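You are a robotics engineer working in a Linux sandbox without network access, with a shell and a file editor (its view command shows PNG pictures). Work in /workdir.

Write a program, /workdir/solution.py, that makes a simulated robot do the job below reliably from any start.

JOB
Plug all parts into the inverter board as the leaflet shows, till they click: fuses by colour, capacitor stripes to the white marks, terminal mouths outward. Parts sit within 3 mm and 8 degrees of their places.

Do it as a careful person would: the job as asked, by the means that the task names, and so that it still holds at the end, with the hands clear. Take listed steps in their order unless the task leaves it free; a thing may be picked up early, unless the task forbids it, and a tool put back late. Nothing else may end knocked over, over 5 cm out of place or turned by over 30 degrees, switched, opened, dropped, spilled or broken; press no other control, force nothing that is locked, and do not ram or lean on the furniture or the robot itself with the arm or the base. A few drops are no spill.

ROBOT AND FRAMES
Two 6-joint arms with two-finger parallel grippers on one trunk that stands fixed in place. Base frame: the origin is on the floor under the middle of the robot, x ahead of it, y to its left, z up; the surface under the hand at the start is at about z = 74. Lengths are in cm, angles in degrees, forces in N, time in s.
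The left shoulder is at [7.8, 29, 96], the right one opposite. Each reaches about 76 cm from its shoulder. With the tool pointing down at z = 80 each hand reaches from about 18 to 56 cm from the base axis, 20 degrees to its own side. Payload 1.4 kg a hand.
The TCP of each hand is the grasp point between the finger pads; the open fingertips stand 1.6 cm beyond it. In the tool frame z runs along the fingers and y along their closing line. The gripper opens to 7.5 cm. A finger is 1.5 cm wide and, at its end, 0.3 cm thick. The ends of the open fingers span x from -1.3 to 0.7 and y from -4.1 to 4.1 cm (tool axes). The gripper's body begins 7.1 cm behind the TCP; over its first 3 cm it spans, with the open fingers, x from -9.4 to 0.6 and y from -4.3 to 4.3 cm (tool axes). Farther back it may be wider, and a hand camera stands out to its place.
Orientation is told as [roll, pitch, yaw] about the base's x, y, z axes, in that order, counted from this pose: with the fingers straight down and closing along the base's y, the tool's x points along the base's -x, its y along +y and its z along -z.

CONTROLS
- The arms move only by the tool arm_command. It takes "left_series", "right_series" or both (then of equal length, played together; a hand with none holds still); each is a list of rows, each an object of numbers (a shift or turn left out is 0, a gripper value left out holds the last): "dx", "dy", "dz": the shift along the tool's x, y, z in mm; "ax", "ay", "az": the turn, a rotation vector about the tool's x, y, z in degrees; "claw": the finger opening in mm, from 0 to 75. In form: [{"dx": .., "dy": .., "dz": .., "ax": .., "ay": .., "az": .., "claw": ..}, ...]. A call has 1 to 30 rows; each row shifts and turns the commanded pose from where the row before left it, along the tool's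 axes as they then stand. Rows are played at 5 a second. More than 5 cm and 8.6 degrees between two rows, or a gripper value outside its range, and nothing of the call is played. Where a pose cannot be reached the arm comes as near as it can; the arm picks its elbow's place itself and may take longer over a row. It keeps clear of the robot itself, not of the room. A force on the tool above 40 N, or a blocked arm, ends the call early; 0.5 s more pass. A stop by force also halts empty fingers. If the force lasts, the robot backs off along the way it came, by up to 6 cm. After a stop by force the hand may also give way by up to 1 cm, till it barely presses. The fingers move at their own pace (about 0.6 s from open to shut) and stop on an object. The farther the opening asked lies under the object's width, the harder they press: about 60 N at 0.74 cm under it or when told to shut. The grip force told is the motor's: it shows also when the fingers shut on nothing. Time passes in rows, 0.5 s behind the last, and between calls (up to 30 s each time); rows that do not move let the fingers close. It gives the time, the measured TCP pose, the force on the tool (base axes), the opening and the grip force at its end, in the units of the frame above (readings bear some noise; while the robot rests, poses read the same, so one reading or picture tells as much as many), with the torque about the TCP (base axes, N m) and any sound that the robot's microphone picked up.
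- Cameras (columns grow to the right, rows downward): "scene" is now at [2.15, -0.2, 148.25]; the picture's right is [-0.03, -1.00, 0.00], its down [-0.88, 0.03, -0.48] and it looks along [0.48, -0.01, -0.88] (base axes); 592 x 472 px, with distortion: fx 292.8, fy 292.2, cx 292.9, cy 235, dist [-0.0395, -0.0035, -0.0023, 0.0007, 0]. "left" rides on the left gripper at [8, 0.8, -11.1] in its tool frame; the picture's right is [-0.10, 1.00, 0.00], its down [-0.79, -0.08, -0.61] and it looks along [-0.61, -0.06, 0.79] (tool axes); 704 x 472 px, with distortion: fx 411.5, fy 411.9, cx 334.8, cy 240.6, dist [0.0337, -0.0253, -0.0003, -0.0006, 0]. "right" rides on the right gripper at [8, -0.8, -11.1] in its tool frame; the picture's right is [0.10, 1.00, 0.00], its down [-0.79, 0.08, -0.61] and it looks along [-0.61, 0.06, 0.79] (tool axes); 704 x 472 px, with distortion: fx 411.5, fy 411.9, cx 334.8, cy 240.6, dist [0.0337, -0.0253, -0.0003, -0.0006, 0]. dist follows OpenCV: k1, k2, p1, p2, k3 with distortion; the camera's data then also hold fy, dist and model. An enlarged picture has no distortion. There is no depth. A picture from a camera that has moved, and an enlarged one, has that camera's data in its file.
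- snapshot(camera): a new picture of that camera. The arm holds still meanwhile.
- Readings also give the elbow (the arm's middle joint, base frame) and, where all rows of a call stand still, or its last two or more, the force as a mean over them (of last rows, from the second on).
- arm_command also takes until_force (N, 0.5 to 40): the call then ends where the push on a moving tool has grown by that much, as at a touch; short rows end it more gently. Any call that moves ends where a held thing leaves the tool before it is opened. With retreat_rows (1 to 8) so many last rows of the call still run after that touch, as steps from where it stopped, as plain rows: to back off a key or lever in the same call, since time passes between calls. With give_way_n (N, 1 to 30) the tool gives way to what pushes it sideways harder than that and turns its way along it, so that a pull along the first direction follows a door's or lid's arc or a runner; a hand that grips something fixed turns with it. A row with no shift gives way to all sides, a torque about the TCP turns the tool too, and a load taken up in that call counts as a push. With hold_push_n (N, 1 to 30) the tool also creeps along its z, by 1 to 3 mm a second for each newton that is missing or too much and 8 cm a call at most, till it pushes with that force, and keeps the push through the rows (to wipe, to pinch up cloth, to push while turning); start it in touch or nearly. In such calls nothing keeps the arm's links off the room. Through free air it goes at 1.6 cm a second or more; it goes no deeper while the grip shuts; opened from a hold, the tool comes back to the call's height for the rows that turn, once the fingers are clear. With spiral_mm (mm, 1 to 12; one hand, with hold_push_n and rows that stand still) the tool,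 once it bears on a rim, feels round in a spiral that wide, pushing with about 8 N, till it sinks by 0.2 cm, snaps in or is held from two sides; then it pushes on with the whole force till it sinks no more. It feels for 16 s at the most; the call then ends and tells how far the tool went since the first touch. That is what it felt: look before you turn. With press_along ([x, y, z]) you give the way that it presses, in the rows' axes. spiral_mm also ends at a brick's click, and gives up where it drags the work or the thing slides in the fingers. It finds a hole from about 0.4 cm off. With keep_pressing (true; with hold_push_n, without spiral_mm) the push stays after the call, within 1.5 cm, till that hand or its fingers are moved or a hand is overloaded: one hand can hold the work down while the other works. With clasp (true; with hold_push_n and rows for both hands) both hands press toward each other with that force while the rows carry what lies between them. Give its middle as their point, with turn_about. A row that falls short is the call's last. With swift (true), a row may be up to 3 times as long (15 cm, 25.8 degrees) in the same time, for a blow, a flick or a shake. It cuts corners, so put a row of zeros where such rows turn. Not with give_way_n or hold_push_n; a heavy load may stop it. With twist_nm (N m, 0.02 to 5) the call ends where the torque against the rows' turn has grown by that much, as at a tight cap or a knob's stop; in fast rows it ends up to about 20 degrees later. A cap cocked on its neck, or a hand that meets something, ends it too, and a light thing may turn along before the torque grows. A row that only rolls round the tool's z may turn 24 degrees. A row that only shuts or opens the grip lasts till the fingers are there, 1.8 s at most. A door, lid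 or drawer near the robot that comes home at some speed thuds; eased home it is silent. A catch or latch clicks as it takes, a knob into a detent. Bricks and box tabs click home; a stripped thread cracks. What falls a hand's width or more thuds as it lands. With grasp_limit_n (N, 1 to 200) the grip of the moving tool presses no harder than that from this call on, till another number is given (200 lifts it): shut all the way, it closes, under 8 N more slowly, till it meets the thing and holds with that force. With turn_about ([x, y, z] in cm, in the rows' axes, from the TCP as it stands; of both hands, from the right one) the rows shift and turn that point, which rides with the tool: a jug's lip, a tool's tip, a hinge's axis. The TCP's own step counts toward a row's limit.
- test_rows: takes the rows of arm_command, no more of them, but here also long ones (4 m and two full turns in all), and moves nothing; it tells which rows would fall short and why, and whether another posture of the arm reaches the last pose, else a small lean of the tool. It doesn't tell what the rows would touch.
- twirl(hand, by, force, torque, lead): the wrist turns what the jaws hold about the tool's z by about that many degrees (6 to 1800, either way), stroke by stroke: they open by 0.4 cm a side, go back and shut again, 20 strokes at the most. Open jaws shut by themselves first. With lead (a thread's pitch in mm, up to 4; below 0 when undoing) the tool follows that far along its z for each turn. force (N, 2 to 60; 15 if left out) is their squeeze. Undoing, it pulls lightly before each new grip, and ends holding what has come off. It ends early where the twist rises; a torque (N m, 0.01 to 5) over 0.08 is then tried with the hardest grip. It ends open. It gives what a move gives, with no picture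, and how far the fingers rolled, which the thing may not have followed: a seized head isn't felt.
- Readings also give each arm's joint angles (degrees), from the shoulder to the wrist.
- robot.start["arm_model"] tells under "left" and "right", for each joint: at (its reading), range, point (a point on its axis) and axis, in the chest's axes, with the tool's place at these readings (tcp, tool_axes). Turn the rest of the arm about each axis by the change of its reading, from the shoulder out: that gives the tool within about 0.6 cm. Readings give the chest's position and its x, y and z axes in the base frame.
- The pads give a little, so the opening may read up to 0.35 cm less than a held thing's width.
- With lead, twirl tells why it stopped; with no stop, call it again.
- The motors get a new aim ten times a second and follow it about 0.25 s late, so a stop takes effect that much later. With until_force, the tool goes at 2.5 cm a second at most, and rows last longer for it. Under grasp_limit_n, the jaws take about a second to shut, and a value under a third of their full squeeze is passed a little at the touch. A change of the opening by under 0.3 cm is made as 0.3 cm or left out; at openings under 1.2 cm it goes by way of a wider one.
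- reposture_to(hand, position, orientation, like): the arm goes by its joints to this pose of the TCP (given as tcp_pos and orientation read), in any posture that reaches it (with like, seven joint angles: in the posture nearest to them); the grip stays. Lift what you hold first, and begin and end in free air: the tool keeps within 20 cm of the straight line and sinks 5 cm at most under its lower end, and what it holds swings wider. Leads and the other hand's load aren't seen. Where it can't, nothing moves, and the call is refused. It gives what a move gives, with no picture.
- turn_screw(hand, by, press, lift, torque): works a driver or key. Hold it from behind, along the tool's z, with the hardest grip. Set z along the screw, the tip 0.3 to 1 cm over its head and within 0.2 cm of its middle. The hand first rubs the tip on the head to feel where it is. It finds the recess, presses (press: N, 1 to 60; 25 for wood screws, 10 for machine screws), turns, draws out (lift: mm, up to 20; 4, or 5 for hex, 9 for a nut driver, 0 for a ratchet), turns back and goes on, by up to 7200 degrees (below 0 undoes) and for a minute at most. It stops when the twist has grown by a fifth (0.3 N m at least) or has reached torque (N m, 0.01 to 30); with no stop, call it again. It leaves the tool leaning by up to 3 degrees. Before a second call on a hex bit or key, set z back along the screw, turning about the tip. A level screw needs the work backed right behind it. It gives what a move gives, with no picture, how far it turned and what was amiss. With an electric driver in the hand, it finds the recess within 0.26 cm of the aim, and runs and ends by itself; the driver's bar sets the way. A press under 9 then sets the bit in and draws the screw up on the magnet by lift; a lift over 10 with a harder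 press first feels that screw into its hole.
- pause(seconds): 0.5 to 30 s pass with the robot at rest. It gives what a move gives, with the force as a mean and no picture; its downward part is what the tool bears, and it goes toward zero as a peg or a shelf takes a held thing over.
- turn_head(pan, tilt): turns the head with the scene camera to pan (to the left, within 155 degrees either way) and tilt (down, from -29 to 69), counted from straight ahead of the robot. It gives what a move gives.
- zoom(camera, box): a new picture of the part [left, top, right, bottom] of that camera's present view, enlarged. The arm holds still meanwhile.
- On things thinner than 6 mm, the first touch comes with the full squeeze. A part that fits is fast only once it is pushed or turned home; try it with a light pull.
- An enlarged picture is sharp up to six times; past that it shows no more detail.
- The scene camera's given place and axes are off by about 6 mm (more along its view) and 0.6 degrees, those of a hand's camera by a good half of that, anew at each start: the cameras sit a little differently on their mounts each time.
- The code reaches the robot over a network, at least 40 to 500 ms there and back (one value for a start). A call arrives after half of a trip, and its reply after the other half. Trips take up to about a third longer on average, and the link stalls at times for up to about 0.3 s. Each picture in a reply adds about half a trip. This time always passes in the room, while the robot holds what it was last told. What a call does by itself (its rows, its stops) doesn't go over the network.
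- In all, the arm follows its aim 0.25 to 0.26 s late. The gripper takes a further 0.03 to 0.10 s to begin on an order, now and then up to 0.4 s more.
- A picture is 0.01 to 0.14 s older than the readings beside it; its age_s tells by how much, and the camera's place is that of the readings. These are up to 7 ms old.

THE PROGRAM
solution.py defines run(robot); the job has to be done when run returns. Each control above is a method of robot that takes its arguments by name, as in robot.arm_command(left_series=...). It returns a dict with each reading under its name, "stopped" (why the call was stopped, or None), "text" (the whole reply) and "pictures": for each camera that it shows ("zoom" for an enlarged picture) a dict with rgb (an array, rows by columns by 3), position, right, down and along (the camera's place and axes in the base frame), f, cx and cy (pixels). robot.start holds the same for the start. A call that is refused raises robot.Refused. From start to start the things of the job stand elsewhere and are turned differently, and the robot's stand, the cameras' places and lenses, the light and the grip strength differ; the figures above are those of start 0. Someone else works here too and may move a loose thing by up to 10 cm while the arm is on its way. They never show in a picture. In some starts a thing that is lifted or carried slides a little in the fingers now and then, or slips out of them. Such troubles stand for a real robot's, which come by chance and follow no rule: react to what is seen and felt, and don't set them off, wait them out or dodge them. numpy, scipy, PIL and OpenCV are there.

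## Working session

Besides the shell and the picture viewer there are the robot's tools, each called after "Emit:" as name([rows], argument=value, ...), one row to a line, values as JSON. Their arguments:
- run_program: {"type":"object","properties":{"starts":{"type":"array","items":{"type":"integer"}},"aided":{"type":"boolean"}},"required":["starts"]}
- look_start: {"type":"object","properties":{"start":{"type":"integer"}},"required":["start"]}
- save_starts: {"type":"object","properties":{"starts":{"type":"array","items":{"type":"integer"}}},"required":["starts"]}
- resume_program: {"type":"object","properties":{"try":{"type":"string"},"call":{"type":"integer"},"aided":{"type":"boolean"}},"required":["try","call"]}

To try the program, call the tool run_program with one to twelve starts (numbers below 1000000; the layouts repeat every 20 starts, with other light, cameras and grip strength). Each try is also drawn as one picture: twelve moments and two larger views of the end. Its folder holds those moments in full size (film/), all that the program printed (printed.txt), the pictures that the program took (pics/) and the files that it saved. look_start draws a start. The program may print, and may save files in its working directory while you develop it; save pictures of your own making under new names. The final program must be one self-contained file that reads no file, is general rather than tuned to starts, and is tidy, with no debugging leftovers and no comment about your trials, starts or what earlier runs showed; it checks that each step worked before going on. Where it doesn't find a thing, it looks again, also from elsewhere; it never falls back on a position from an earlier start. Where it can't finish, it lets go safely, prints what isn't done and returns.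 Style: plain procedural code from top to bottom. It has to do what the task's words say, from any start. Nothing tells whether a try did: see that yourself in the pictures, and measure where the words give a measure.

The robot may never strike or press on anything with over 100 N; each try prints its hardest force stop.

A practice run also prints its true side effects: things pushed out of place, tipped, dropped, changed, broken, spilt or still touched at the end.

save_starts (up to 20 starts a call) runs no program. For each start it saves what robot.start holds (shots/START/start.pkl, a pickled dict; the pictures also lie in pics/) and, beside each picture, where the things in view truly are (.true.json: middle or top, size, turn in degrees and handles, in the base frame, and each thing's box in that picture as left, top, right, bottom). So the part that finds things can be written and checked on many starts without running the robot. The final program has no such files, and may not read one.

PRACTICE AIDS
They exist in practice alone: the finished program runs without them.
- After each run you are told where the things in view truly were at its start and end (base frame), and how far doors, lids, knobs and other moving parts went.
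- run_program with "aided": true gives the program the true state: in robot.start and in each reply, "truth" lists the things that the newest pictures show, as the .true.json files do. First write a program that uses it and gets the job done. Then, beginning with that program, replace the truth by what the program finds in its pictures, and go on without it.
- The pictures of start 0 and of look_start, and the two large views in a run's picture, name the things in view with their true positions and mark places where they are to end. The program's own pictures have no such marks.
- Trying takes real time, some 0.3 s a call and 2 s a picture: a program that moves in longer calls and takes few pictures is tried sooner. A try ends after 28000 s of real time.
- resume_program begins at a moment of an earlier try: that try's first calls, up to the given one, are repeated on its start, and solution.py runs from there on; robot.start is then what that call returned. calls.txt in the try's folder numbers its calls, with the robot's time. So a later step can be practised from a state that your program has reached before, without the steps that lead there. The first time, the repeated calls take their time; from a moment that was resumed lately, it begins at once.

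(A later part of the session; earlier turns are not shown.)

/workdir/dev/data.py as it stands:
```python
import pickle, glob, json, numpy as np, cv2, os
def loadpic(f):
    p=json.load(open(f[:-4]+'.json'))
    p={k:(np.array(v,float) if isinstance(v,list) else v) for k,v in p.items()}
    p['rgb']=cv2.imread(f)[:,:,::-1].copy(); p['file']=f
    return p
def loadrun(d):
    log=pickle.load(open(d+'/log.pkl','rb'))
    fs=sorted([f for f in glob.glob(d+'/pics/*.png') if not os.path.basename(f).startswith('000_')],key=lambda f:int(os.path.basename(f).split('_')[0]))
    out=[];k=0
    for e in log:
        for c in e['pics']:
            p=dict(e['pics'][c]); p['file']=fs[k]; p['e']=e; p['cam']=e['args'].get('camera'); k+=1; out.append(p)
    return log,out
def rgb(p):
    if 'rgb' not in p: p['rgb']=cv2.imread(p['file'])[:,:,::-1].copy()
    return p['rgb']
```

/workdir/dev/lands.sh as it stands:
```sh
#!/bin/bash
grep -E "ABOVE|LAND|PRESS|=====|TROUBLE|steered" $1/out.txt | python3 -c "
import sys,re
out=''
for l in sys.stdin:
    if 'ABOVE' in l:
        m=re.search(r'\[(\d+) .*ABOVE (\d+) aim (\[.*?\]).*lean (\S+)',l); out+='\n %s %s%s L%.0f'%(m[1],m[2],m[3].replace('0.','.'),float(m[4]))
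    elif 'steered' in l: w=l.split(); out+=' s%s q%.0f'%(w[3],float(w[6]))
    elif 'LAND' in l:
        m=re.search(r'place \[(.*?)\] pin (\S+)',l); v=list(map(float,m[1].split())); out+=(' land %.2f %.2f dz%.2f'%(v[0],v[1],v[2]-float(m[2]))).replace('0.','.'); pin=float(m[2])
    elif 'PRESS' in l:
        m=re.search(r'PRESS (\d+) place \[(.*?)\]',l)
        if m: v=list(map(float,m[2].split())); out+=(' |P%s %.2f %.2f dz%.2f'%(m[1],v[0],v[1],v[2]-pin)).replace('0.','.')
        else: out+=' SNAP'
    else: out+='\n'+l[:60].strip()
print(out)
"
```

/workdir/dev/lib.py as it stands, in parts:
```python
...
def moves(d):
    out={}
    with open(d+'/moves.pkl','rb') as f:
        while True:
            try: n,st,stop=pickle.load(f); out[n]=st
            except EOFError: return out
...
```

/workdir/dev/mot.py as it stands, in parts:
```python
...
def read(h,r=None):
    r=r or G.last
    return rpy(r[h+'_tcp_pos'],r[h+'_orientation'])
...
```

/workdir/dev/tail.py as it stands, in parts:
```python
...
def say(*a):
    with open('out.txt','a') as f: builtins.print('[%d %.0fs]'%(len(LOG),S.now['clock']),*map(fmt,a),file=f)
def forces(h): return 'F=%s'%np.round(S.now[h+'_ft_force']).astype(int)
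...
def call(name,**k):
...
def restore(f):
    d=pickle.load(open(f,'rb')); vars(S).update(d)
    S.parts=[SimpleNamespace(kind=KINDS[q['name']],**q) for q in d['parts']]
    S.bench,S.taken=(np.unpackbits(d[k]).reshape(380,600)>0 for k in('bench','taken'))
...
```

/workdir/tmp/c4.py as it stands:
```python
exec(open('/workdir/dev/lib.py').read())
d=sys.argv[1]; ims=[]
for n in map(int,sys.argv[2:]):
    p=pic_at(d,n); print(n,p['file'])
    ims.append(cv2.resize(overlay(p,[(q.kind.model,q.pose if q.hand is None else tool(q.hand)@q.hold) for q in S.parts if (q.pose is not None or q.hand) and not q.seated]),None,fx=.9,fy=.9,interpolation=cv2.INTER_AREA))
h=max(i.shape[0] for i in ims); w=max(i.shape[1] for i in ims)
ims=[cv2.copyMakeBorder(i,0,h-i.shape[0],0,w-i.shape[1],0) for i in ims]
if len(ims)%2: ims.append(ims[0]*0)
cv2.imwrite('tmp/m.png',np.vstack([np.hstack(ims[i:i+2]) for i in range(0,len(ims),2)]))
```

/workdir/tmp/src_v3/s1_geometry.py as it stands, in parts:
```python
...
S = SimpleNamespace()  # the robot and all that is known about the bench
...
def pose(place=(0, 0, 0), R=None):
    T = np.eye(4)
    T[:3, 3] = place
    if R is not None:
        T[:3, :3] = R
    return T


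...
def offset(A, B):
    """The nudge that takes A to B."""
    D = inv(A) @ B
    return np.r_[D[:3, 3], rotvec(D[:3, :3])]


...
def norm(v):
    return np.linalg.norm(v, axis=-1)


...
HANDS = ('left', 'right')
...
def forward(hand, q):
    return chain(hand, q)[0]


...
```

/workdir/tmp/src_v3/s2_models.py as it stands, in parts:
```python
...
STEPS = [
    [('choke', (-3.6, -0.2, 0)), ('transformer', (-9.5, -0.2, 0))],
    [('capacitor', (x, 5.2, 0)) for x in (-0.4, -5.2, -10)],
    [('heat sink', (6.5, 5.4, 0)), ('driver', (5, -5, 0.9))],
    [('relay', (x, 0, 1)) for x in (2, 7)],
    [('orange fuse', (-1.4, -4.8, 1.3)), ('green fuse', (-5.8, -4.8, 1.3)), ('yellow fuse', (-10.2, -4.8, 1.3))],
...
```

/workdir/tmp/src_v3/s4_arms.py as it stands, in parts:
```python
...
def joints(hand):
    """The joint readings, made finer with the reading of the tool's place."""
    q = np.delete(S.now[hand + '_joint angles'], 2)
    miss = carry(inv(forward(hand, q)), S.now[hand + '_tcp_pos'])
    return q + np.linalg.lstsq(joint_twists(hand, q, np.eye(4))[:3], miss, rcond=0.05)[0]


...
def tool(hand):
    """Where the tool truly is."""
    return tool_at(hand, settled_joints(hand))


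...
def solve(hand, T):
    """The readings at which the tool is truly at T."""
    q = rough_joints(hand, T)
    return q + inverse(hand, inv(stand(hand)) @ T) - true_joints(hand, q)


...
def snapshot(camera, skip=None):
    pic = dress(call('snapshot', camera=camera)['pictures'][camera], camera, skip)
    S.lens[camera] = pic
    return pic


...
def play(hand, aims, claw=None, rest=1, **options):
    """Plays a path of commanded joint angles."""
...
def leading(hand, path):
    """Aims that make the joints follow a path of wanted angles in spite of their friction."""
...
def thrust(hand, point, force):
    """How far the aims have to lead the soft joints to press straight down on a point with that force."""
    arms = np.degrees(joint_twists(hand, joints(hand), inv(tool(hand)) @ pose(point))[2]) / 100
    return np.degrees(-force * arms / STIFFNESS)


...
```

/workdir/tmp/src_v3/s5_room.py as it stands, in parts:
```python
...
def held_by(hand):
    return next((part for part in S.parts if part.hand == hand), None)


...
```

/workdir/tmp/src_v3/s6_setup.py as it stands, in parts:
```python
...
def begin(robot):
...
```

```bash
cd /workdir && cat > tmp/b1.py <<'E'
exec(open('/workdir/dev/lib.py').read())
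import types
st=pickle.load(open('shots/0/start.pkl','rb'))
begin(SimpleNamespace(start=st))
rows=[]
for d in sorted(glob.glob('runs/02[23]_*')):
    with open(d+'/moves.pkl','rb') as f:
        prev=None
        while True:
            try: n,s,stop=pickle.load(f)
            except EOFError: break
            for h in HANDS:
                q,a,g,F=s[h]
                if prev is not None and not np.allclose(a,prev[h][1]):
                    o=offset(forward(h,q),forward(h,a))
                    rows.append((norm(o[:3]),norm(o[3:]),d[5:],n,h[0],a-q,F,stop and stop[:40],a-prev[h][1],prev[h][1]-prev[h][0]))
            prev=s
rows.sort(key=lambda r:-r[0])
for r in rows[:45]:
    print('%.2f %.1f'%r[:2],*r[2:5],r[5].round(1),r[6].round(),r[7] or '')
E
OMP_NUM_THREADS=1 python3 tmp/b1.py; grep -c SNAP runs/02[23]*/out.txt | head -0; grep -h "PRESS.*snap" runs/02[0-3]*/out.txt | awk '{print $4}' | sort | uniq -c
```

```text
     51 12
     11 20
    105 22Traceback (most recent call last):
  File "/workdir/tmp/b1.py", line 20, in <module>
    print('%.2f %.1f'%r[:2],*r[2:5],r[5].round(1),r[6].round(),r[7] or '')
                                                  ^^^^^^^^^^
AttributeError: 'list' object has no attribute 'round'. Did you mean: 'count'?
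```

```bash
cd /workdir && sed -i 's/r\[6\].round()/np.round(r[6])/' tmp/b1.py && OMP_NUM_THREADS=1 python3 tmp/b1.py | cut -c1-170
```

```text
22.75 67.0 023_start6 1211 r [ 42.3  13.6   3.3 -12.2   8.3 -23.8] [1. 1. 2.] stopped in row 14 (right hand): the held
17.52 27.4 023_start6 732 l [ 0.3 10.4  6.1 10.1  6.8  0.1] [-2.  2.  4.] stopped in row 6 (left hand): the arm wa
17.39 24.9 023_start1 97 r [ 0.2 13.   6.8  5.   3.  -0.1] [-2. -3.  5.] stopped in row 6 (right hand): the arm w
17.17 24.3 023_start1 131 r [ 0.1 13.   6.6  4.5  2.8 -0.2] [-0. -2.  5.] stopped in row 5 (right hand): the arm w
17.04 23.9 023_start1 114 r [ 0.1 12.7  7.1  4.   3.2 -0.3] [-1. -2.  5.] stopped in row 5 (right hand): the arm w
16.24 24.8 023_start7 161 l [ 0.1 10.8  4.7  9.2  0.7 -0.1] [-0.  2.  4.] stopped in row 6 (left hand): the arm wa
16.04 25.1 023_start7 252 r [ 0.1 10.1  5.1  9.5 -5.   0.2] [4. 4. 3.] stopped in row 6 (right hand): the arm w
15.87 24.8 023_start0 268 l [ 0.2  8.9  5.4  9.4 -7.2  0. ] [-0. -0.  4.] stopped in row 6 (left hand): the arm wa
15.83 18.7 023_start1 299 r [ 0.1 12.6  7.1 -0.9  0.3 -0.3] [-2. -1.  6.] stopped in row 4 (right hand): the arm w
15.83 25.2 022_start14 287 r [ 0.2  9.1  5.5 10.6 -0.1  0. ] [2. 2. 4.] stopped in row 6 (right hand): the arm w
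15.55 25.0 023_start7 292 r [-0.   9.3  5.  10.2 -5.1  0.2] [4. 5. 3.] stopped in row 6 (right hand): the arm w
15.51 24.2 022_start14 208 r [  0.1   9.6   4.9   4.6 -14.9  -0.2] [1. 3. 2.] stopped in row 6 (right hand): the arm w
15.51 23.4 023_start6 417 l [ 0.4  9.5  4.7  9.1 -1.8  0. ] [-1.  2.  4.] stopped in row 6 (left hand): the arm wa
15.50 22.9 022_start14 160 l [-0.   9.5  5.3  8.1  1.1 -0.2] [-2.  1. 25.] 
15.46 23.3 023_start6 379 l [ 0.4  9.4  4.8  8.9 -1.9  0. ] [-1.  2.  5.] stopped in row 6 (left hand): the arm wa
15.44 23.5 023_start6 227 l [ 0.4  9.5  4.7  9.  -2.8 -0.7] [0. 1. 4.] stopped in row 6 (left hand): the arm wa
15.41 23.1 023_start6 334 l [ 0.3  9.5  4.7  8.9 -1.6 -0. ] [-2.  2.  5.] stopped in row 6 (left hand): the arm wa
15.36 23.1 023_start6 259 l [ 0.5  9.5  4.7  8.8 -1.9  0.1] [-1.  1.  5.] stopped in row 6 (left hand): the arm wa
14.62 22.6 023_start1 1002 r [0.  9.1 5.4 7.8 3.8 0. ] [ 0.  1. 26.] 
14.60 20.5 023_start6 332 l [ 0.2  8.7  5.8  6.  -1.1  0. ] [-4.  2. 23.] 
14.51 20.7 023_start6 415 l [ 0.   9.   4.9  6.7 -1.1  0. ] [ 0.  0. 23.] 
14.43 20.6 023_start6 377 l [ 0.1  9.   4.9  6.7 -1.2 -0.1] [-0.  0. 24.] 
14.37 20.6 023_start6 257 l [ 0.1  8.9  5.   6.7 -1.3  0.1] [-2.  2. 24.] 
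14.35 22.3 022_start5 306 l [ 0.5  8.2  4.4  8.5 -7.2  0.1] [ 1. -0. 22.] 
14.34 20.9 023_start6 225 l [ 0.1  8.6  5.2  6.9 -1.9 -0.3] [ 0.  0. 23.] 
14.26 21.4 023_start7 595 r [ 0.3 11.5  7.3  2.6  2.4 -0.2] [1. 2. 5.] stopped in row 6 (right hand): the arm w
14.13 21.6 023_start0 477 r [-0.2 11.3  6.5  3.7  2.5 -0.2] [ 0. -1.  6.] stopped in row 6 (right hand): the arm w
14.10 22.0 023_start2 302 l [-0.2  9.5  5.1  7.1  3.7  0.1] [ 1.  0. 26.] 
14.04 21.8 023_start6 495 l [ 0.3  8.3  4.9  8.7 -1.1  0. ] [-2.  2. 22.] 
13.90 21.6 023_start6 461 l [ 0.3  8.3  4.8  8.5 -1.4  0.1] [-2.  4. 22.] 
13.79 22.4 022_start9 363 l [-0.4 10.   4.5  7.5 -5.3  0.3] [ 1. -6. 26.] 
13.79 20.0 023_start6 493 l [ 0.1  8.5  5.2  6.3 -0.9 -0. ] [ 1.  0. 22.] 
13.77 20.8 023_start4 229 l [0.2 9.  5.5 5.8 4.2 0.1] [-4.  5. 25.] 
13.64 19.5 023_start6 574 l [ 0.1  8.5  5.3  5.7 -0.8 -0. ] [-1.  0. 23.] 
13.63 20.5 023_start0 371 l [ 0.   9.4  4.9  5.7 -5.1  0.2] [-3.  4. 24.] 
13.63 19.8 023_start6 459 l [ 0.1  8.5  5.   6.2 -1.1 -0. ] [ 1. -0. 24.] 
13.54 20.3 022_start8 429 l [-0.2  9.3  4.9  5.6  4.1 -0. ] [-0. -0. 25.] 
13.51 19.4 023_start6 534 l [ 0.1  8.4  5.3  5.7 -1.   0. ] [ 1. -1. 24.] 
13.22 21.0 023_start1 735 l [ 0.1  8.5  5.9  6.2 -4.   0.1] [-3.  4. 25.] 
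12.95 23.2 023_start6 1152 r [ 0.3  9.   5.  -1.  19.2  0.1] [ 1. -1. 33.] 
12.66 18.8 022_start5 252 r [ 0.4  9.2  4.7  4.9 -0.4  0.1] [-4. -4. 24.] 
12.51 18.5 022_start9 194 l [-0.1  9.2  5.3  4.   0.5  0.1] [-4.  3. 26.] 
12.43 19.8 023_start4 405 l [ 0.2  8.6  4.9  5.6 -5.5  0.1] [ 1. -1. 25.] 
12.35 17.6 023_start1 95 r [-0.1  9.2  4.6  3.7  2.1 -0.1] [-1. -2. 24.] 
12.35 17.2 023_start1 112 r [ 0.1  9.1  5.   2.9  2.4 -0.1] [-4. -4. 24.] 
```

```bash
cd /workdir && cat build.py; grep -l hold_push dev/*.py tmp/*.py tmp/src_v*/* 2>/dev/null; cat dev/x3.py | head -50; grep -n "def begin" -A28 src/s6_setup.py
```

```text
import sys,glob,re
src=''.join(open(f).read() for f in sorted(glob.glob('/workdir/src/s*.py')))
if len(sys.argv)==1: src=''.join(l for l in src.splitlines(True) if not l.rstrip().endswith('#dev'))
for f in sys.argv[1:]: src+=open(f).read()
open('/workdir/solution.py','w').write(src); compile(src,'solution.py','exec')
dev/e2.py
def run(robot):
    begin(robot)
    for hand in HANDS: park(hand)
    call('turn_head', pan=0, tilt=58); find_board(); find_stand(); balance([S.lens['scene']]); map_fixtures(scene_tiles()); S.fixtures.append(UNKNOWN)
    hand='left'; calibrate_arm(hand); out=[]
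    q0=solve(hand,pose([S.board[0,3]-2,S.board[1,3]+6,86],rot([0,0,-30])@DOWN)); say(q0)
    travel(hand,q0); T0=tool(hand); r=np.r_[unit(T0[:2,3]-[6,30]),0]
    ds=np.arange(-15,25,.02); q3=np.array([solve(hand,pose(r*d)@T0)[2] for d in ds])
    for want in (70,60,52,46,42,38,34,30,26,22,18,22,26,30,34,38,42,46,52,60):
        goal=pose(r*ds[abs(q3-want).argmin()])@T0
        try: glide(hand,goal,speed=2,rest=5)
        except Trouble as t: say('T',t)
        pic=snapshot(hand,BOARD); T,_,quality=search(BOARD,pic,[S.board],50,[1]*3+[2]*3)
        true=S.board@inv(T)@tool(hand); raw=np.delete(S.now[hand+'_joint angles'],2)
        R=pose(R=np.c_[r,np.cross([0,0,1],r),[0,0,1]]); F=lambda A,B:np.r_[(B[:3,3]-A[:3,3])@R[:3,:3],offset(A,B)[3:]]
        say(want,'q%.2f'%quality,'aim',S.aim[hand][1:4].round(1).tolist(),'raw',raw[1:4].tolist(),'fk-read',F(read_tool(hand),forward(hand,raw))[[0,2,4]],'true-tool',F(tool(hand),true)[[0,2,4]],'true-goal',F(goal,true)[[0,2,4]],'q3true %.1f'%solve(hand,true)[2],'elbow',S.now[hand+'_elbow'],forces(hand))
    park(hand)
5:def begin(robot):
6-    S.robot, S.now = robot, robot.start
7-    S.correction = {hand: CORRECTION_MEAN.copy() for hand in HANDS}
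8-    S.mount = {hand: inv(read_tool(hand)) @ given_pose(robot.start['pictures'][hand]) for hand in HANDS}
9-    S.aim = {hand: joints(hand) for hand in HANDS}
10-    S.way = {hand: np.zeros(6) for hand in HANDS}
11-    S.lag = {hand: np.array([[0.4, 1.1, 0.8, 0.55, 0.7, 0.55], [0.4, 1.5, 1.1, 0.6, 0.7, 0.55]]) for hand in HANDS}
12-    S.trail = {hand: np.zeros(6) for hand in HANDS}
13-    S.adrift = {hand: True for hand in HANDS}
14-    S.sightings = {hand: [] for hand in HANDS}
15-    S.finger_sightings = {hand: [] for hand in HANDS}
16-    S.lens = {hand: dict(robot.start['pictures'][hand]) for hand in HANDS}
17-    S.scene_fix, S.balance = np.eye(4), {}
18-    S.stand = block(np.eye(4), *STAND, name='stand')
19-    S.fixtures = [UNKNOWN, S.stand]
20-    S.parts = [SimpleNamespace(name=name, kind=KINDS[name], pose=None, hand=None, hold=None, firm=False, seated=False,
21-                               laid=0) for name, _ in itertools.chain(*STEPS)]
22-    S.misses, S.refuted, S.clicked = [], [], False
23-
24-
25-def find_board():
26-    """Finds the board in the scene picture, lays the world frame on it and corrects the scene camera."""
27-    whole = snapshot('scene')
28-    r, g, b = np.moveaxis(whole['rgb'].astype(np.float32), -1, 0)
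29-    green = cv2.morphologyEx(((g > 1.35 * r) & (g > 1.1 * b)).astype(np.uint8), cv2.MORPH_CLOSE, np.ones((5, 5)))
30-    _, _, stats, middles = cv2.connectedComponentsWithStats(green)
31-    for k in np.argsort(-stats[1:, 4])[:3] + 1:
32-        middle = ground(whole, middles[k], BOARD_Z)
33-        pic = zoom('scene', middle, 3.6)
```

```bash
cd /workdir && cat > dev/x5.py <<'E'
def load(d,ck,n):
    restore('/workdir/runs/%s/c%04d.pkl'%(d,ck))
    with open('/workdir/runs/%s/moves.pkl'%d,'rb') as f:
        while True:
            k,st,_=pickle.load(f)
            if k>n: break
            S.aim={h:st[h][1] for h in HANDS}
def tr(name):
    return [np.array(t['centre']+[t['yaw'],t['tilt']]) for t in getattr(S,'truth',[]) if name in t['name']]
def rep(tag,hand,r=None):
    q=joints(hand); o=offset(forward(hand,q),forward(hand,S.aim[hand]))
    say(tag,'lead',S.aim[hand]-q,'cm',norm(o[:3]),forces(hand),S.now[hand+'_wrist_torque'],'q',q,S.clicked)
def run(robot):
    begin(robot); load('023_start1',84,92)
    part=held_by('right'); hand='right'; target=S.board@pose(STEPS[0][0][1]); S.seat=target
    say(part.name,STEPS[0][0][0]); rep('start',hand); snapshot(hand); say(*tr('choke'))
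    q0=joints(hand)
    for force in (12,16,20,22,23,24,25,26,27,28,29,30,32):
        push=thrust(hand,(tool(hand)@part.hold)[:3,3],force)
        if force==12: base=leading(hand,[solve(hand,pose([0,0,-.4])@tool(hand))])[-1]
        start=S.aim[hand]; end=base+push
        try: play(hand,[start+(end-start)*s for s in (.33,.66,1)],rest=2)
        except Trouble as t:
            rep('blocked %d'%force,hand); say(end-q0); break
        rep('P%d'%force,hand); snapshot(hand); say(*tr('choke'))
        if S.clicked: break
    for k in range(4):
        if S.clicked: break
        r=call('arm_command',right_series=[{'dx':0.}]*20,hold_push_n=30,press_along=(tool(hand)[:3,:3].T@[0,0,-1]).tolist())
        rep('hold',hand); snapshot(hand); say(*tr('choke'))
E
python3 build.py dev/tail.py dev/x5.py
```

```text
(no output)
```

Emit:
resume_program(try="runs/023_start1", call=92, aided=true)

```text
start 1: the program crashed; ended at 251 s after 0 calls; force stops 0; side effects: inv choke is still touched; picture: runs/024_start1/film.png
truly, at the start (base frame, cm): smoothing capacitor middle [65.2, 32.8, 75.2], turned 64.0 degrees; smoothing capacitor middle [34.7, 24.3, 77.0], turned -92.0 degrees; smoothing capacitor middle [41.9, 24.1, 77.0], turned -92.0 degrees; heat sink middle [56.2, -5.1, 75.2], turned 2.0 degrees; drive transformer middle [61.8, -21.5, 75.5], turned 130.0 degrees; ring choke middle [57.1, 10.2, 74.8], turned 21.0 degrees; changeover relay middle [25.5, -4.2, 75.0], turned 6.0 degrees; changeover relay middle [28.8, 7.7, 75.0], turned 64.0 degrees; blade fuse middle [34.8, 37.4, 74.4], turned 166.0 degrees; blade fuse middle [48.5, 44.7, 74.4], turned -22.0 degrees; blade fuse middle [27.5, 24.5, 75.9], turned -92.0 degrees; driver module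 middle [27.4, 16.4, 74.6], turned 36.0 degrees; terminal plug middle [44.4, -20.9, 75.9], turned -90.0 degrees; terminal plug middle [30.0, -20.8, 75.9], turned -90.0 degrees; parts holder middle [38.4, 27.6, 74.7], turned -92.0 degrees; parts holder middle [40.9, -17.5, 74.7], turned -90.0 degrees
truly, at the end (base frame, cm): smoothing capacitor middle [65.2, 32.8, 75.2], turned 64.0 degrees; smoothing capacitor middle [34.7, 24.3, 77.0], turned -92.0 degrees; smoothing capacitor middle [41.9, 24.1, 77.0], turned -92.0 degrees; heat sink middle [56.2, -5.1, 75.2], turned 2.0 degrees; drive transformer middle [61.8, -21.5, 75.5], turned 130.0 degrees; ring choke middle [42.3, 9.3, 78.2], turned -90.0 degrees; changeover relay middle [25.5, -4.2, 75.0], turned 6.0 degrees; changeover relay middle [28.8, 7.7, 75.0], turned 64.0 degrees; blade fuse middle [34.8, 37.4, 74.4], turned 166.0 degrees; blade fuse middle [48.5, 44.7, 74.4], turned -22.0 degrees; blade fuse middle [27.5, 24.5, 75.9], turned -92.0 degrees; driver module middle [27.4, 16.4, 74.6], turned 36.0 degrees; parts holder middle [38.4, 27.6, 74.7], turned -92.0 degrees; parts holder middle [40.9, -17.5, 74.7], turned -90.0 degrees; multimeter middle [28.5, 61.5, 75.1], turned -90.0 degrees; tray middle [34.5, 49.0, 75.1], turned -90.0 degrees
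Traceback (most recent call last):
  File "solution.py", line 2272, in run
    begin(robot); load('023_start1',84,92)
    ~~~~~^^^^^^^
  File "solution.py", line 1045, in begin
    S.mount = {hand: inv(read_tool(hand)) @ given_pose(robot.start['pictures'][hand]) for hand in HANDS}
                                                       ~~~~~~~~~~~~~~~~~~~~~~~^^^^^^
KeyError: 'left'
```

```bash
cd /workdir && sed -i "s/begin(robot); load(/S.robot,S.now=robot,robot.start; load(/" dev/x5.py && python3 build.py dev/tail.py dev/x5.py && tail -22 solution.py | head -5
```

```text
    return [np.array(t['centre']+[t['yaw'],t['tilt']]) for t in getattr(S,'truth',[]) if name in t['name']]
def rep(tag,hand,r=None):
    q=joints(hand); o=offset(forward(hand,q),forward(hand,S.aim[hand]))
    say(tag,'lead',S.aim[hand]-q,'cm',norm(o[:3]),forces(hand),S.now[hand+'_wrist_torque'],'q',q,S.clicked)
def run(robot):
```

Emit:
resume_program(try="runs/023_start1", call=92, aided=true)

```text
start 1: the program ran to its end; ended at 275 s after 23 calls; force stops 0; side effects: inv choke is still touched; picture: runs/025_start1/film.png
truly, at the start (base frame, cm): smoothing capacitor middle [65.2, 32.8, 75.2], turned 64.0 degrees; smoothing capacitor middle [34.7, 24.3, 77.0], turned -92.0 degrees; smoothing capacitor middle [41.9, 24.1, 77.0], turned -92.0 degrees; heat sink middle [56.2, -5.1, 75.2], turned 2.0 degrees; drive transformer middle [61.8, -21.5, 75.5], turned 130.0 degrees; ring choke middle [57.1, 10.2, 74.8], turned 21.0 degrees; changeover relay middle [25.5, -4.2, 75.0], turned 6.0 degrees; changeover relay middle [28.8, 7.7, 75.0], turned 64.0 degrees; blade fuse middle [34.8, 37.4, 74.4], turned 166.0 degrees; blade fuse middle [48.5, 44.7, 74.4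], turned -22.0 degrees; blade fuse middle [27.5, 24.5, 75.9], turned -92.0 degrees; driver module middle [27.4, 16.4, 74.6], turned 36.0 degrees; terminal plug middle [44.4, -20.9, 75.9], turned -90.0 degrees; terminal plug middle [30.0, -20.8, 75.9], turned -90.0 degrees; parts holder middle [38.4, 27.6, 74.7], turned -92.0 degrees; parts holder middle [40.9, -17.5, 74.7], turned -90.0 degrees
truly, at the end (base frame, cm): smoothing capacitor middle [65.2, 32.8, 75.2], turned 64.0 degrees; smoothing capacitor middle [34.7, 24.3, 77.0], turned -92.0 degrees; smoothing capacitor middle [41.9, 24.1, 77.0], turned -92.0 degrees; ring choke middle [42.3, 9.2, 77.7], turned -90.0 degrees; changeover relay middle [25.5, -4.2, 75.0], turned 6.0 degrees; changeover relay middle [28.8, 7.7, 75.0], turned 64.0 degrees; blade fuse middle [34.8, 37.4, 74.4], turned 166.0 degrees; blade fuse middle [48.5, 44.7, 74.4], turned -22.0 degrees; blade fuse middle [27.5, 24.5, 75.9], turned -92.0 degrees; driver module middle [27.4, 16.4, 74.6], turned 36.0 degrees; parts holder middle [38.4, 27.6, 74.7], turned -92.0 degrees; parts holder middle [40.9, -17.5, 74.7], turned -90.0 degrees; multimeter middle [28.5, 61.5, 75.1], turned -90.0 degrees; tray middle [34.5, 49.0, 75.1], turned -90.0 degrees; inverter leaflet middle [74.3, 6.4, 87.3], turned -92.0 degrees; fuse tin middle [39.0, 60.5, 75.0], turned -90.0 degrees
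```

```bash
cd /workdir && cut -c1-330 runs/025_start1/out.txt
```

```text
[0 251s] choke choke
[0 251s] start lead [-.03 3.54 .55 1.28 .27 -.00] cm 3.97 F=[-3 -3  8] [0.02, -0.03, 0.03] q [46 58 59 45 75 -40] False
[1 251s] [42 9.30 78 -90 4.00]
[2 253s] P12 lead [0.05 5.29 2.77 2.21 1.11 -.02] cm 7.31 F=[-1 -1 14] [0.29, -0.16, -0.04] q [46 59 59 44 75 -40] False
[3 253s] [42 9.20 78 -90 4.00]
[4 256s] P16 lead [-.05 6.66 3.53 2.97 1.40 -.04] cm 9.24 F=[ 1  1 18] [0.13, -0.01, -0.04] q [46 59 60 44 75 -40] False
[5 256s] [42 9.20 78 -90 4.00]
[6 258s] P20 lead [0.02 8.05 4.03 3.64 1.78 -.06] cm 10.94 F=[ 1  0 22] [0.23, -0.05, -0.08] q [46 59 60 44 75 -40] False
[7 258s] [42 9.20 78 -90 4.00]
[8 260s] P22 lead [-.01 8.68 4.29 3.83 1.97 -.09] cm 11.70 F=[-2 -1 23] [0.27, -0.07, -0.07] q [46 59 60 44 75 -40] False
[9 260s] [42 9.20 78 -90 4.00]
[10 262s] P23 lead [0.10 8.98 4.41 3.95 2.16 -.10] cm 12.08 F=[-2 -1 24] [0.3, -0.08, -0.08] q [46 59 60 44 75 -40] False
[11 262s] [42 9.20 78 -90 4.00]
[12 264s] P24 lead [0.07 9.30 4.61 4.10 2.32 -.13] cm 12.53 F=[ 0  0 26] [0.29, -0.04, -0.03] q [46 59 60 44 75 -40] False
[13 264s] [42 9.20 78 -90 4.00]
[14 266s] P25 lead [0.05 9.65 4.77 4.28 2.43 -.13] cm 12.98 F=[-1 -2 26] [0.3, -0.07, -0.04] q [46 59 60 44 75 -40] False
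[15 266s] [42 9.20 78 -90 3.00]
[16 268s] P26 lead [0.07 10 4.93 4.39 2.53 -.15] cm 13.42 F=[ 1  2 27] [0.29, -0.04, -0.08] q [46 59 60 44 75 -40] False
[17 268s] [42 9.20 78 -90 3.00]
[18 270s] P27 lead [0.12 10 5.09 4.51 2.71 -.16] cm 13.58 F=[-1 -1 27] [0.33, -0.09, -0.04] q [46 59 60 44 75 -40] False
[19 270s] [42 9.20 78 -90 3.00]
[20 273s] P28 lead [0.09 10 5.48 4.24 2.88 -.21] cm 13.75 F=[-1 -1 27] [0.38, -0.05, -0.06] q [46 59 60 44 75 -40] False
[21 273s] [42 9.20 78 -90 3.00]
[22 275s]   text: heard: snap
[22 275s] P29 lead [0.07 11 5.14 4.67 3.01 -.24] cm 14.11 F=[ 1  2 29] [0.31, 0.03, -0.04] q [46 59 60 44 75 -40] True
[23 275s] [42 9.20 78 -90 3.00]
```

```bash
cd /workdir && dev/lands.sh runs/023_start6 | sed -n '56,125p' | cut -c1-110; rm -f tmp/m.png; python3 tmp/c4.py runs/023_start6 265 272 $(ls runs/023_start6/p*.pkl | sed 's/.*p0*\([0-9]*\).pkl/\1/' | awk '$1>800' | head -2)
```

```text
 567 15[-.14 -.00] L30 s5 q70 land .02 -.11 dz-.04 |P20 -.00 -.51 dz.28
[577 990s] TROUBLE the capacitor does not find its holes
 610 0[-.00 -.00] L20 s1 q54 land .02 .03 dz-.34 SNAP
[616 1091s] ===== capacitor True took 328 real 1747
 654 0[-.00 -.00] L1 s6 q68 land -.07 -.09 dz-.65 |P12 -.14 -.03 dz-.54 SNAP
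[667 1208s] ===== heat sink True took 111 real 1924
 692 0[-.00 -.00] L11 s2 q100 land -.05 .01 dz-.18 |P12 .02 .03 dz-.40 SNAP
[701 1289s] ===== driver True took 80 real 2029
 726 0[-.00 -.00] L40 s2 q60 land .01 -.06 dz-.24 |P12 .03 .06 dz-.37 SNAP
[735 1358s] ===== relay True took 65 real 2119
 774 0[-.00 -.00] L22 s1 q94 land .02 .02 dz-.14 |P12 .02 .08 dz.02
 782 1[-.08 -.04] L22 s9 q94 land .13 .15 dz-.11 |P12 -.02 .09 dz.02
 798 2[-.08 -.04] L22 s9 q95 land .03 .07 dz-.16 |P12 -.08 .08 dz.02
 814 3[-.08 -.08] L22 s6 q95 land .07 .07 dz-.12 |P20 -.07 .03 dz-.01
 827 4[-.12 -.08] L22
 830 5[-.12 -.08] L22 s9 q94 land -.01 .11 dz-.14 |P12 -.06 .10 dz.02
 846 6[-.12 -.08] L22 s9 q95 land -.10 .02 dz-.17 |P12 -.10 .12 dz.00
 862 7[-.08 -.12] L22
 865 8[-.08 -.12] L25 s2 q95 land -.14 -.08 dz-.07 |P12 -.12 -.03 dz.13
 874 9[.07 -.09] L25 s2 q95 land .07 -.10 dz-.04 |P12 .17 -.06 dz.15
 883 10[-.22 -.13] L26 s9 q96 land -.08 .12 dz-.02 |P12 -.23 .12 dz.21
 899 11[-.23 -.13] L25 s9 q95 land -.13 -.07 dz.02 |P20 -.27 -.10 dz.01 |P22 -.29 -.06 dz.22
 917 12[-.15 -.17] L25 s3 q95 land -.19 -.17 dz.05 |P12 -.11 -.13 dz.26
 927 13[.24 .06] L26 s2 q94 land .23 .07 dz.12 |P12 .24 .10 dz.33
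 936 14[-.29 -.14] L26 s9 q95 land -.20 -.13 dz.17 |P12 -.36 -.07 dz.34
 952 15[.03 -.14] L26 s7 q95 land .05 -.12 dz.15 |P20 .06 -.08 dz.24
[964 1714s] TROUBLE the relay does not find its holes
 998 0[-.00 -.00] L24 s5 q95 land .08 .39 dz.61 |P12 -.03 .45 dz.83
 1010 1[-.10 -.05] L24 s4 q94 land .03 .10 dz.67 |P12 -.26 .06 dz.83
 1021 2[-.11 -.05] L24 s9 q95 land .01 .15 dz.63 |P12 -.12 .10 dz.78
 1037 3[-.11 -.09] L24 s9 q95 land .01 -.08 dz.61 |P20 -.18 -.13 dz.72
 1053 4[-.11 -.05] L24
 1056 5[-.11 -.05] L24 s9 q95 land .03 .10 dz.55 |P12 -.17 .08 dz.70
 1072 6[-.15 -.09] L24 s9 q95 land -.02 .15 dz.53 |P12 -.14 .13 dz.66
 1088 7[-.15 -.09] L24 s6 q94 land -.01 -.06 dz.49 |P20 -.11 -.10 dz.49 |P22 -.11 -.07 dz.59
 1103 8[-.26 -.12] L24
 1106 9[-.26 -.12] L24 s9 q94 land -.12 -.09 dz.45 |P12 -.40 -.12 dz.55
 1122 10[-.25 -.12] L22 s9 q94 land -.08 -.10 dz.40 |P12 -.25 -.16 dz.48
 1138 11[.16 .00] L24 s8 q93 land .23 -.05 dz.18 |P20 .35 -.02 dz.05 |P22 .36 -.03 dz.04 |P30 .36 -.02 dz.03
 1157 12[.15 .06] L23
 1160 13[.15 .06] L24 s9 q93 land .22 .26 dz.32 |P12 .04 .24 dz.42
 1176 14[.14 .01] L24 s9 q94 land .27 .03 dz.15 |P12 .14 .03 dz.31
 1192 15[.07 -.06] L24 s9 q94 land .13 .20 dz.28 |P20 .06 .15 dz.41
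[1206 2063s] TROUBLE the relay does not find its holes
[1207 2064s] ===== relay False took 706 real 3042
[1211 2073s] TROUBLE the right arm was stopped: stopped in r
 1223 0[-.00 -.00] L0 s1 q80 land -.15 -.00 dz-.40 |P12 -.05 .10 dz-.77 SNAP
[1231 2106s] ===== orange fuse True took 38 real 3100
 1256 0[-.00 -.00] L10 s4 q80 land -.20 -.13 dz-.29 |P12 -.10 .03 dz-.84 SNAP
[1267 2176s] ===== green fuse True took 71 real 3178
 1279 0[-.00 -.00] L0 s9 q60 land .14 .07 dz-.22 |P12 .29 .05 dz-.06
 1295 1[-.02 -.00] L1 s2 q61 land .02 -.04 dz-.42 SNAP
[1302 2234s] ===== yellow fuse True took 58 real 3241
 1315 0[-.00 -.00] L0 s5 q73 land .01 -.06 dz-.27 |P12 .02 .02 dz-.33 SNAP
[1327 2275s] ===== terminal True took 36 real 3283
 1363 0[-.00 -.00] L11 s1 q107 land -.13 -.01 dz-.18 |P12 .01 .03 dz-.36 SNAP
[1371 2368s] ===== terminal True took 93 real 3391
265 runs/023_start6/pics/304_left.pngTraceback (most recent call last):
  File "/workdir/tmp/c4.py", line 4, in <module>
    p=pic_at(d,n); print(n,p['file'])
  File "<string>", line 35, in pic_at
ValueError: 272 is not in list
```

View /workdir/tmp/m.png

```text
The path /workdir/tmp/m.png does not exist. Please provide a valid path.
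```

```bash
cd /workdir && rm -f tmp/m.png; python3 tmp/c4.py runs/023_start6 265 274 774 998; grep -E "^\[(7[3-8][0-9]|9[6-9][0-9]) " runs/023_start6/out.txt | cut -c1-200 | head -70
```

```text
265 runs/023_start6/pics/304_left.png
274 runs/023_start6/pics/313_left.png
774 runs/023_start6/pics/831_right.png
998 runs/023_start6/pics/1059_right.png
[731 1351s]   weak board 0.33
[731 1351s]   held relay gap 2.01 [0.68 .79] [0.68 .79] [0.54 .84] [0.47 .80] [0.58 .75]
[731 1351s]      moved 0.79 [0.02 -.00 -.03 .09 .44 -.00]
[731 1351s]  PRESS 12 place [0.03 .06 .43 -.18 .01 .12] F=[-1  0 14] False
[732 1354s]   text: heard: snap | stopped in row 6 (left hand): the arm was blocked; the commanded pose is now the measured one
[732 1354s]  PRESS 22 snap F=[-2  2  4]
[735 1358s] ===== relay True took 65 real 2119
[735 1358s] FETCH relay right cost 12.45 at [68 -30 75] lean 40.06 w 2.78
[740 1373s]   examine relay 1.09 [0.30 .08 .10 -.76 -.67 -.32]
[742 1377s]   half way [-.06 -.02 -.05 .21 -.28 .20] F=[-11   2   2] open 5.30
[743 1379s]   close_in [-.29 -.27 .03 .47 -.42 -.41] F=[-12   2   2]
[744 1380s]   gripped 2.70 of 2.78
[746 1382s]   held relay gap 2.70 [0.70 .79] [0.71 .82] [0.71 .82] [0.50 .83] [0.42 .67]
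[746 1382s]      moved 0.82 [-.00 .11 .13 -.49 -.01 -.07]
[746 1382s] OPTIONS relay right direct 12.10 handover None limit 12.10
[746 1382s]   lay at [36 16 76] up [0.00 1.00 .00] lean 40.78
[750 1400s] FETCH relay left cost 3.29 at [36 16 76] lean 0.00 w 2.78
[753 1412s]   examine relay 1.11 [-.20 .09 -.49 -.10 .40 .19]
[755 1417s]   half way [-.04 -.01 .11 .14 -.11 -.03] F=[0 1 3] open 5.30
[756 1418s]   close_in [-.01 .08 -.05 .22 -.21 .04] F=[0 1 3]
[757 1420s]   gripped 2.74 of 2.78
[759 1422s]   held relay gap 2.74 [0.95 1.02] [0.94 1.02] [0.94 1.02] [0.84 .96] [0.65 .87]
[759 1422s]      moved 1.02 [0.04 .01 .02 .40 -.20 -.06]
[759 1422s] OPTIONS relay left direct 15.10 handover 2.93 limit 15.10
[761 1426s]   held relay gap 2.74 [0.93 1.01] [0.92 1.00] [0.92 1.00] [0.89 1.00] [0.62 .84]
[761 1426s]      moved 1.01 [0.01 -.02 -.00 .11 .11 .01]
[763 1433s]   taker sees 0.73 [-.11 -.18 -.03 1.17 .41 -.44] q [11 28 126 6.91 36 72] [54 7.58 135 -14 103 61] rooms [0.67 .67 .67 .67]
[765 1437s]   half way [0.28 -.17 -.03 .13 .40 -.29] F=[-5 -4  0] open 4.61
[766 1439s]   close_in [0.01 .05 -.05 -.07 .06 -.06] F=[-5 -4  0]
[767 1440s]   taken 2.01 of 2.05 F=[-4 -4  1] giver moved [-.05 -.02 -.05]
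[771 1447s]   held relay gap 2.01 [0.60 .66] [0.60 .67] [0.62 .89] [0.53 .74] [0.60 .67]
[771 1447s]      moved 0.89 [0.16 .04 -.17 .15 -22 -.11]
[771 1447s] OPTIONS relay right direct 4.18 handover None limit 15.10
[774 1454s]   held relay gap 2.01 [0.80 .87] [0.78 .92] [0.78 .92] [0.62 .88] [0.62 .87]
[774 1454s]      moved 0.87 [-.01 -.02 -.00 -.02 .12 -.02]
[774 1454s]  ABOVE 0 aim [-.00 -.00] place [0.01 -.05 1.39 -.26 -.24 -.13] seat [0.08 .06 -.03 .13 .12 .12] lean 21.82 u [-.16 -.07] high 0
[775 1456s]    steered 1 0.02 q3 94.25
[776 1459s]  LAND place [0.02 .02 .66 -.43 -.24 -.15] pin 0.80 F=[-6  0  8]
[778 1461s]   held relay gap 2.01 [0.76 .83] [0.73 .87] [0.62 .90] [0.73 .87] [0.56 .81]
[778 1461s]      moved 0.83 [-.00 -.01 -.00 -.02 -.04 .03]
[778 1461s]  PRESS 12 place [0.02 .08 .82 -.25 .10 -.35] F=[ 1 -1 16] False
[782 1466s]   held relay gap 2.01 [0.82 .90] [0.79 .94] [0.79 .94] [0.61 .86] [0.59 .86]
[782 1466s]      moved 0.90 [0.00 -.00 -.00 .01 .03 .00]
[782 1466s]  ABOVE 1 aim [-.08 -.04] place [0.12 -.04 1.11 -.03 -.41 .07] seat [0.07 .04 -.02 -.00 .19 .05] lean 21.72 u [-.16 -.07] high -0.00
[960 1708s]  LAND place [0.05 -.12 .95 -.32 -.07 .13] pin 0.80 F=[-6  0  7]
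[962 1710s]   held relay gap 1.99 [0.77 .86] [0.77 .86] [0.63 .91] [0.77 .86] [0.54 .76]
[962 1710s]      moved 0.86 [-.00 .00 .02 .01 -.08 -.03]
[962 1710s]  PRESS 20 place [0.06 -.08 1.04 .20 -.86 .17] F=[-4 -1 23] False
[964 1714s] TROUBLE the relay does not find its holes
[965 1715s]   lay at [29 3.60 76] up [0.00 .00 1.00] lean 26.46
[969 1726s] FETCH relay right cost 0.46 at [29 3.60 76] lean 0.00 w 2.78
[971 1731s]   examine relay 0.77 [0.33 .61 .25 68 70 68]
[971 1731s] FETCH relay left cost 3.77 at [31 3.15 75] lean 10.21 w 2.78
[973 1737s]   text: every row is in reach
[975 1742s]   examine relay 0.86 [-.63 .39 .22 .28 1.54 93]
[975 1742s] FETCH relay left cost 3.84 at [31 2.54 75] lean 10.85 w 2.05
[976 1742s]   text: every row is in reach
[978 1746s]   examine relay 1.04 [0.03 .07 -.01 -1.58 .10 -1.16]
[979 1749s]   half way [-.15 -.06 -.15 .29 -.36 .19] F=[-1 -1  3] open 4.52
[980 1751s]   close_in [0.07 -.06 .04 .08 .02 .14] F=[-2  1  3]
[981 1752s]   gripped 2.02 of 2.05
[983 1754s]   held relay gap 2.02 [0.66 .72] [0.66 .72] [0.66 .72] [0.31 .55] [0.38 .58]
[983 1754s]      moved 0.72 [-.05 .07 -.05 .05 .05 -.02]
[983 1754s] OPTIONS relay left direct 18.10 handover 3.30 limit 18.10
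[985 1758s]   held relay gap 2.02 [0.66 .71] [0.66 .71] [0.46 .69] [0.38 .62] [0.39 .67]
[985 1758s]      moved 0.71 [-.03 -.03 .01 .04 .36 -.07]
[987 1766s]   taker sees 0.84 [0.41 .05 -.04 .22 .32 .00] q [46 16 153 -59 87 -25] [31 7.48 122 21 53 -86] rooms [0.57 .57 .57 .57]
[988 1768s]   half way [-.01 -.01 .01 -.16 -.13 .48] F=[ 0 -1  2] open 4.59
[989 1770s]   close_in [-.05 -.15 -.04 .13 .10 -.32] F=[1 0 3]
[990 1771s]   taken 1.99 of 2.05 F=[ 2 -1  2] giver moved [0.02 .11 -.02]
```

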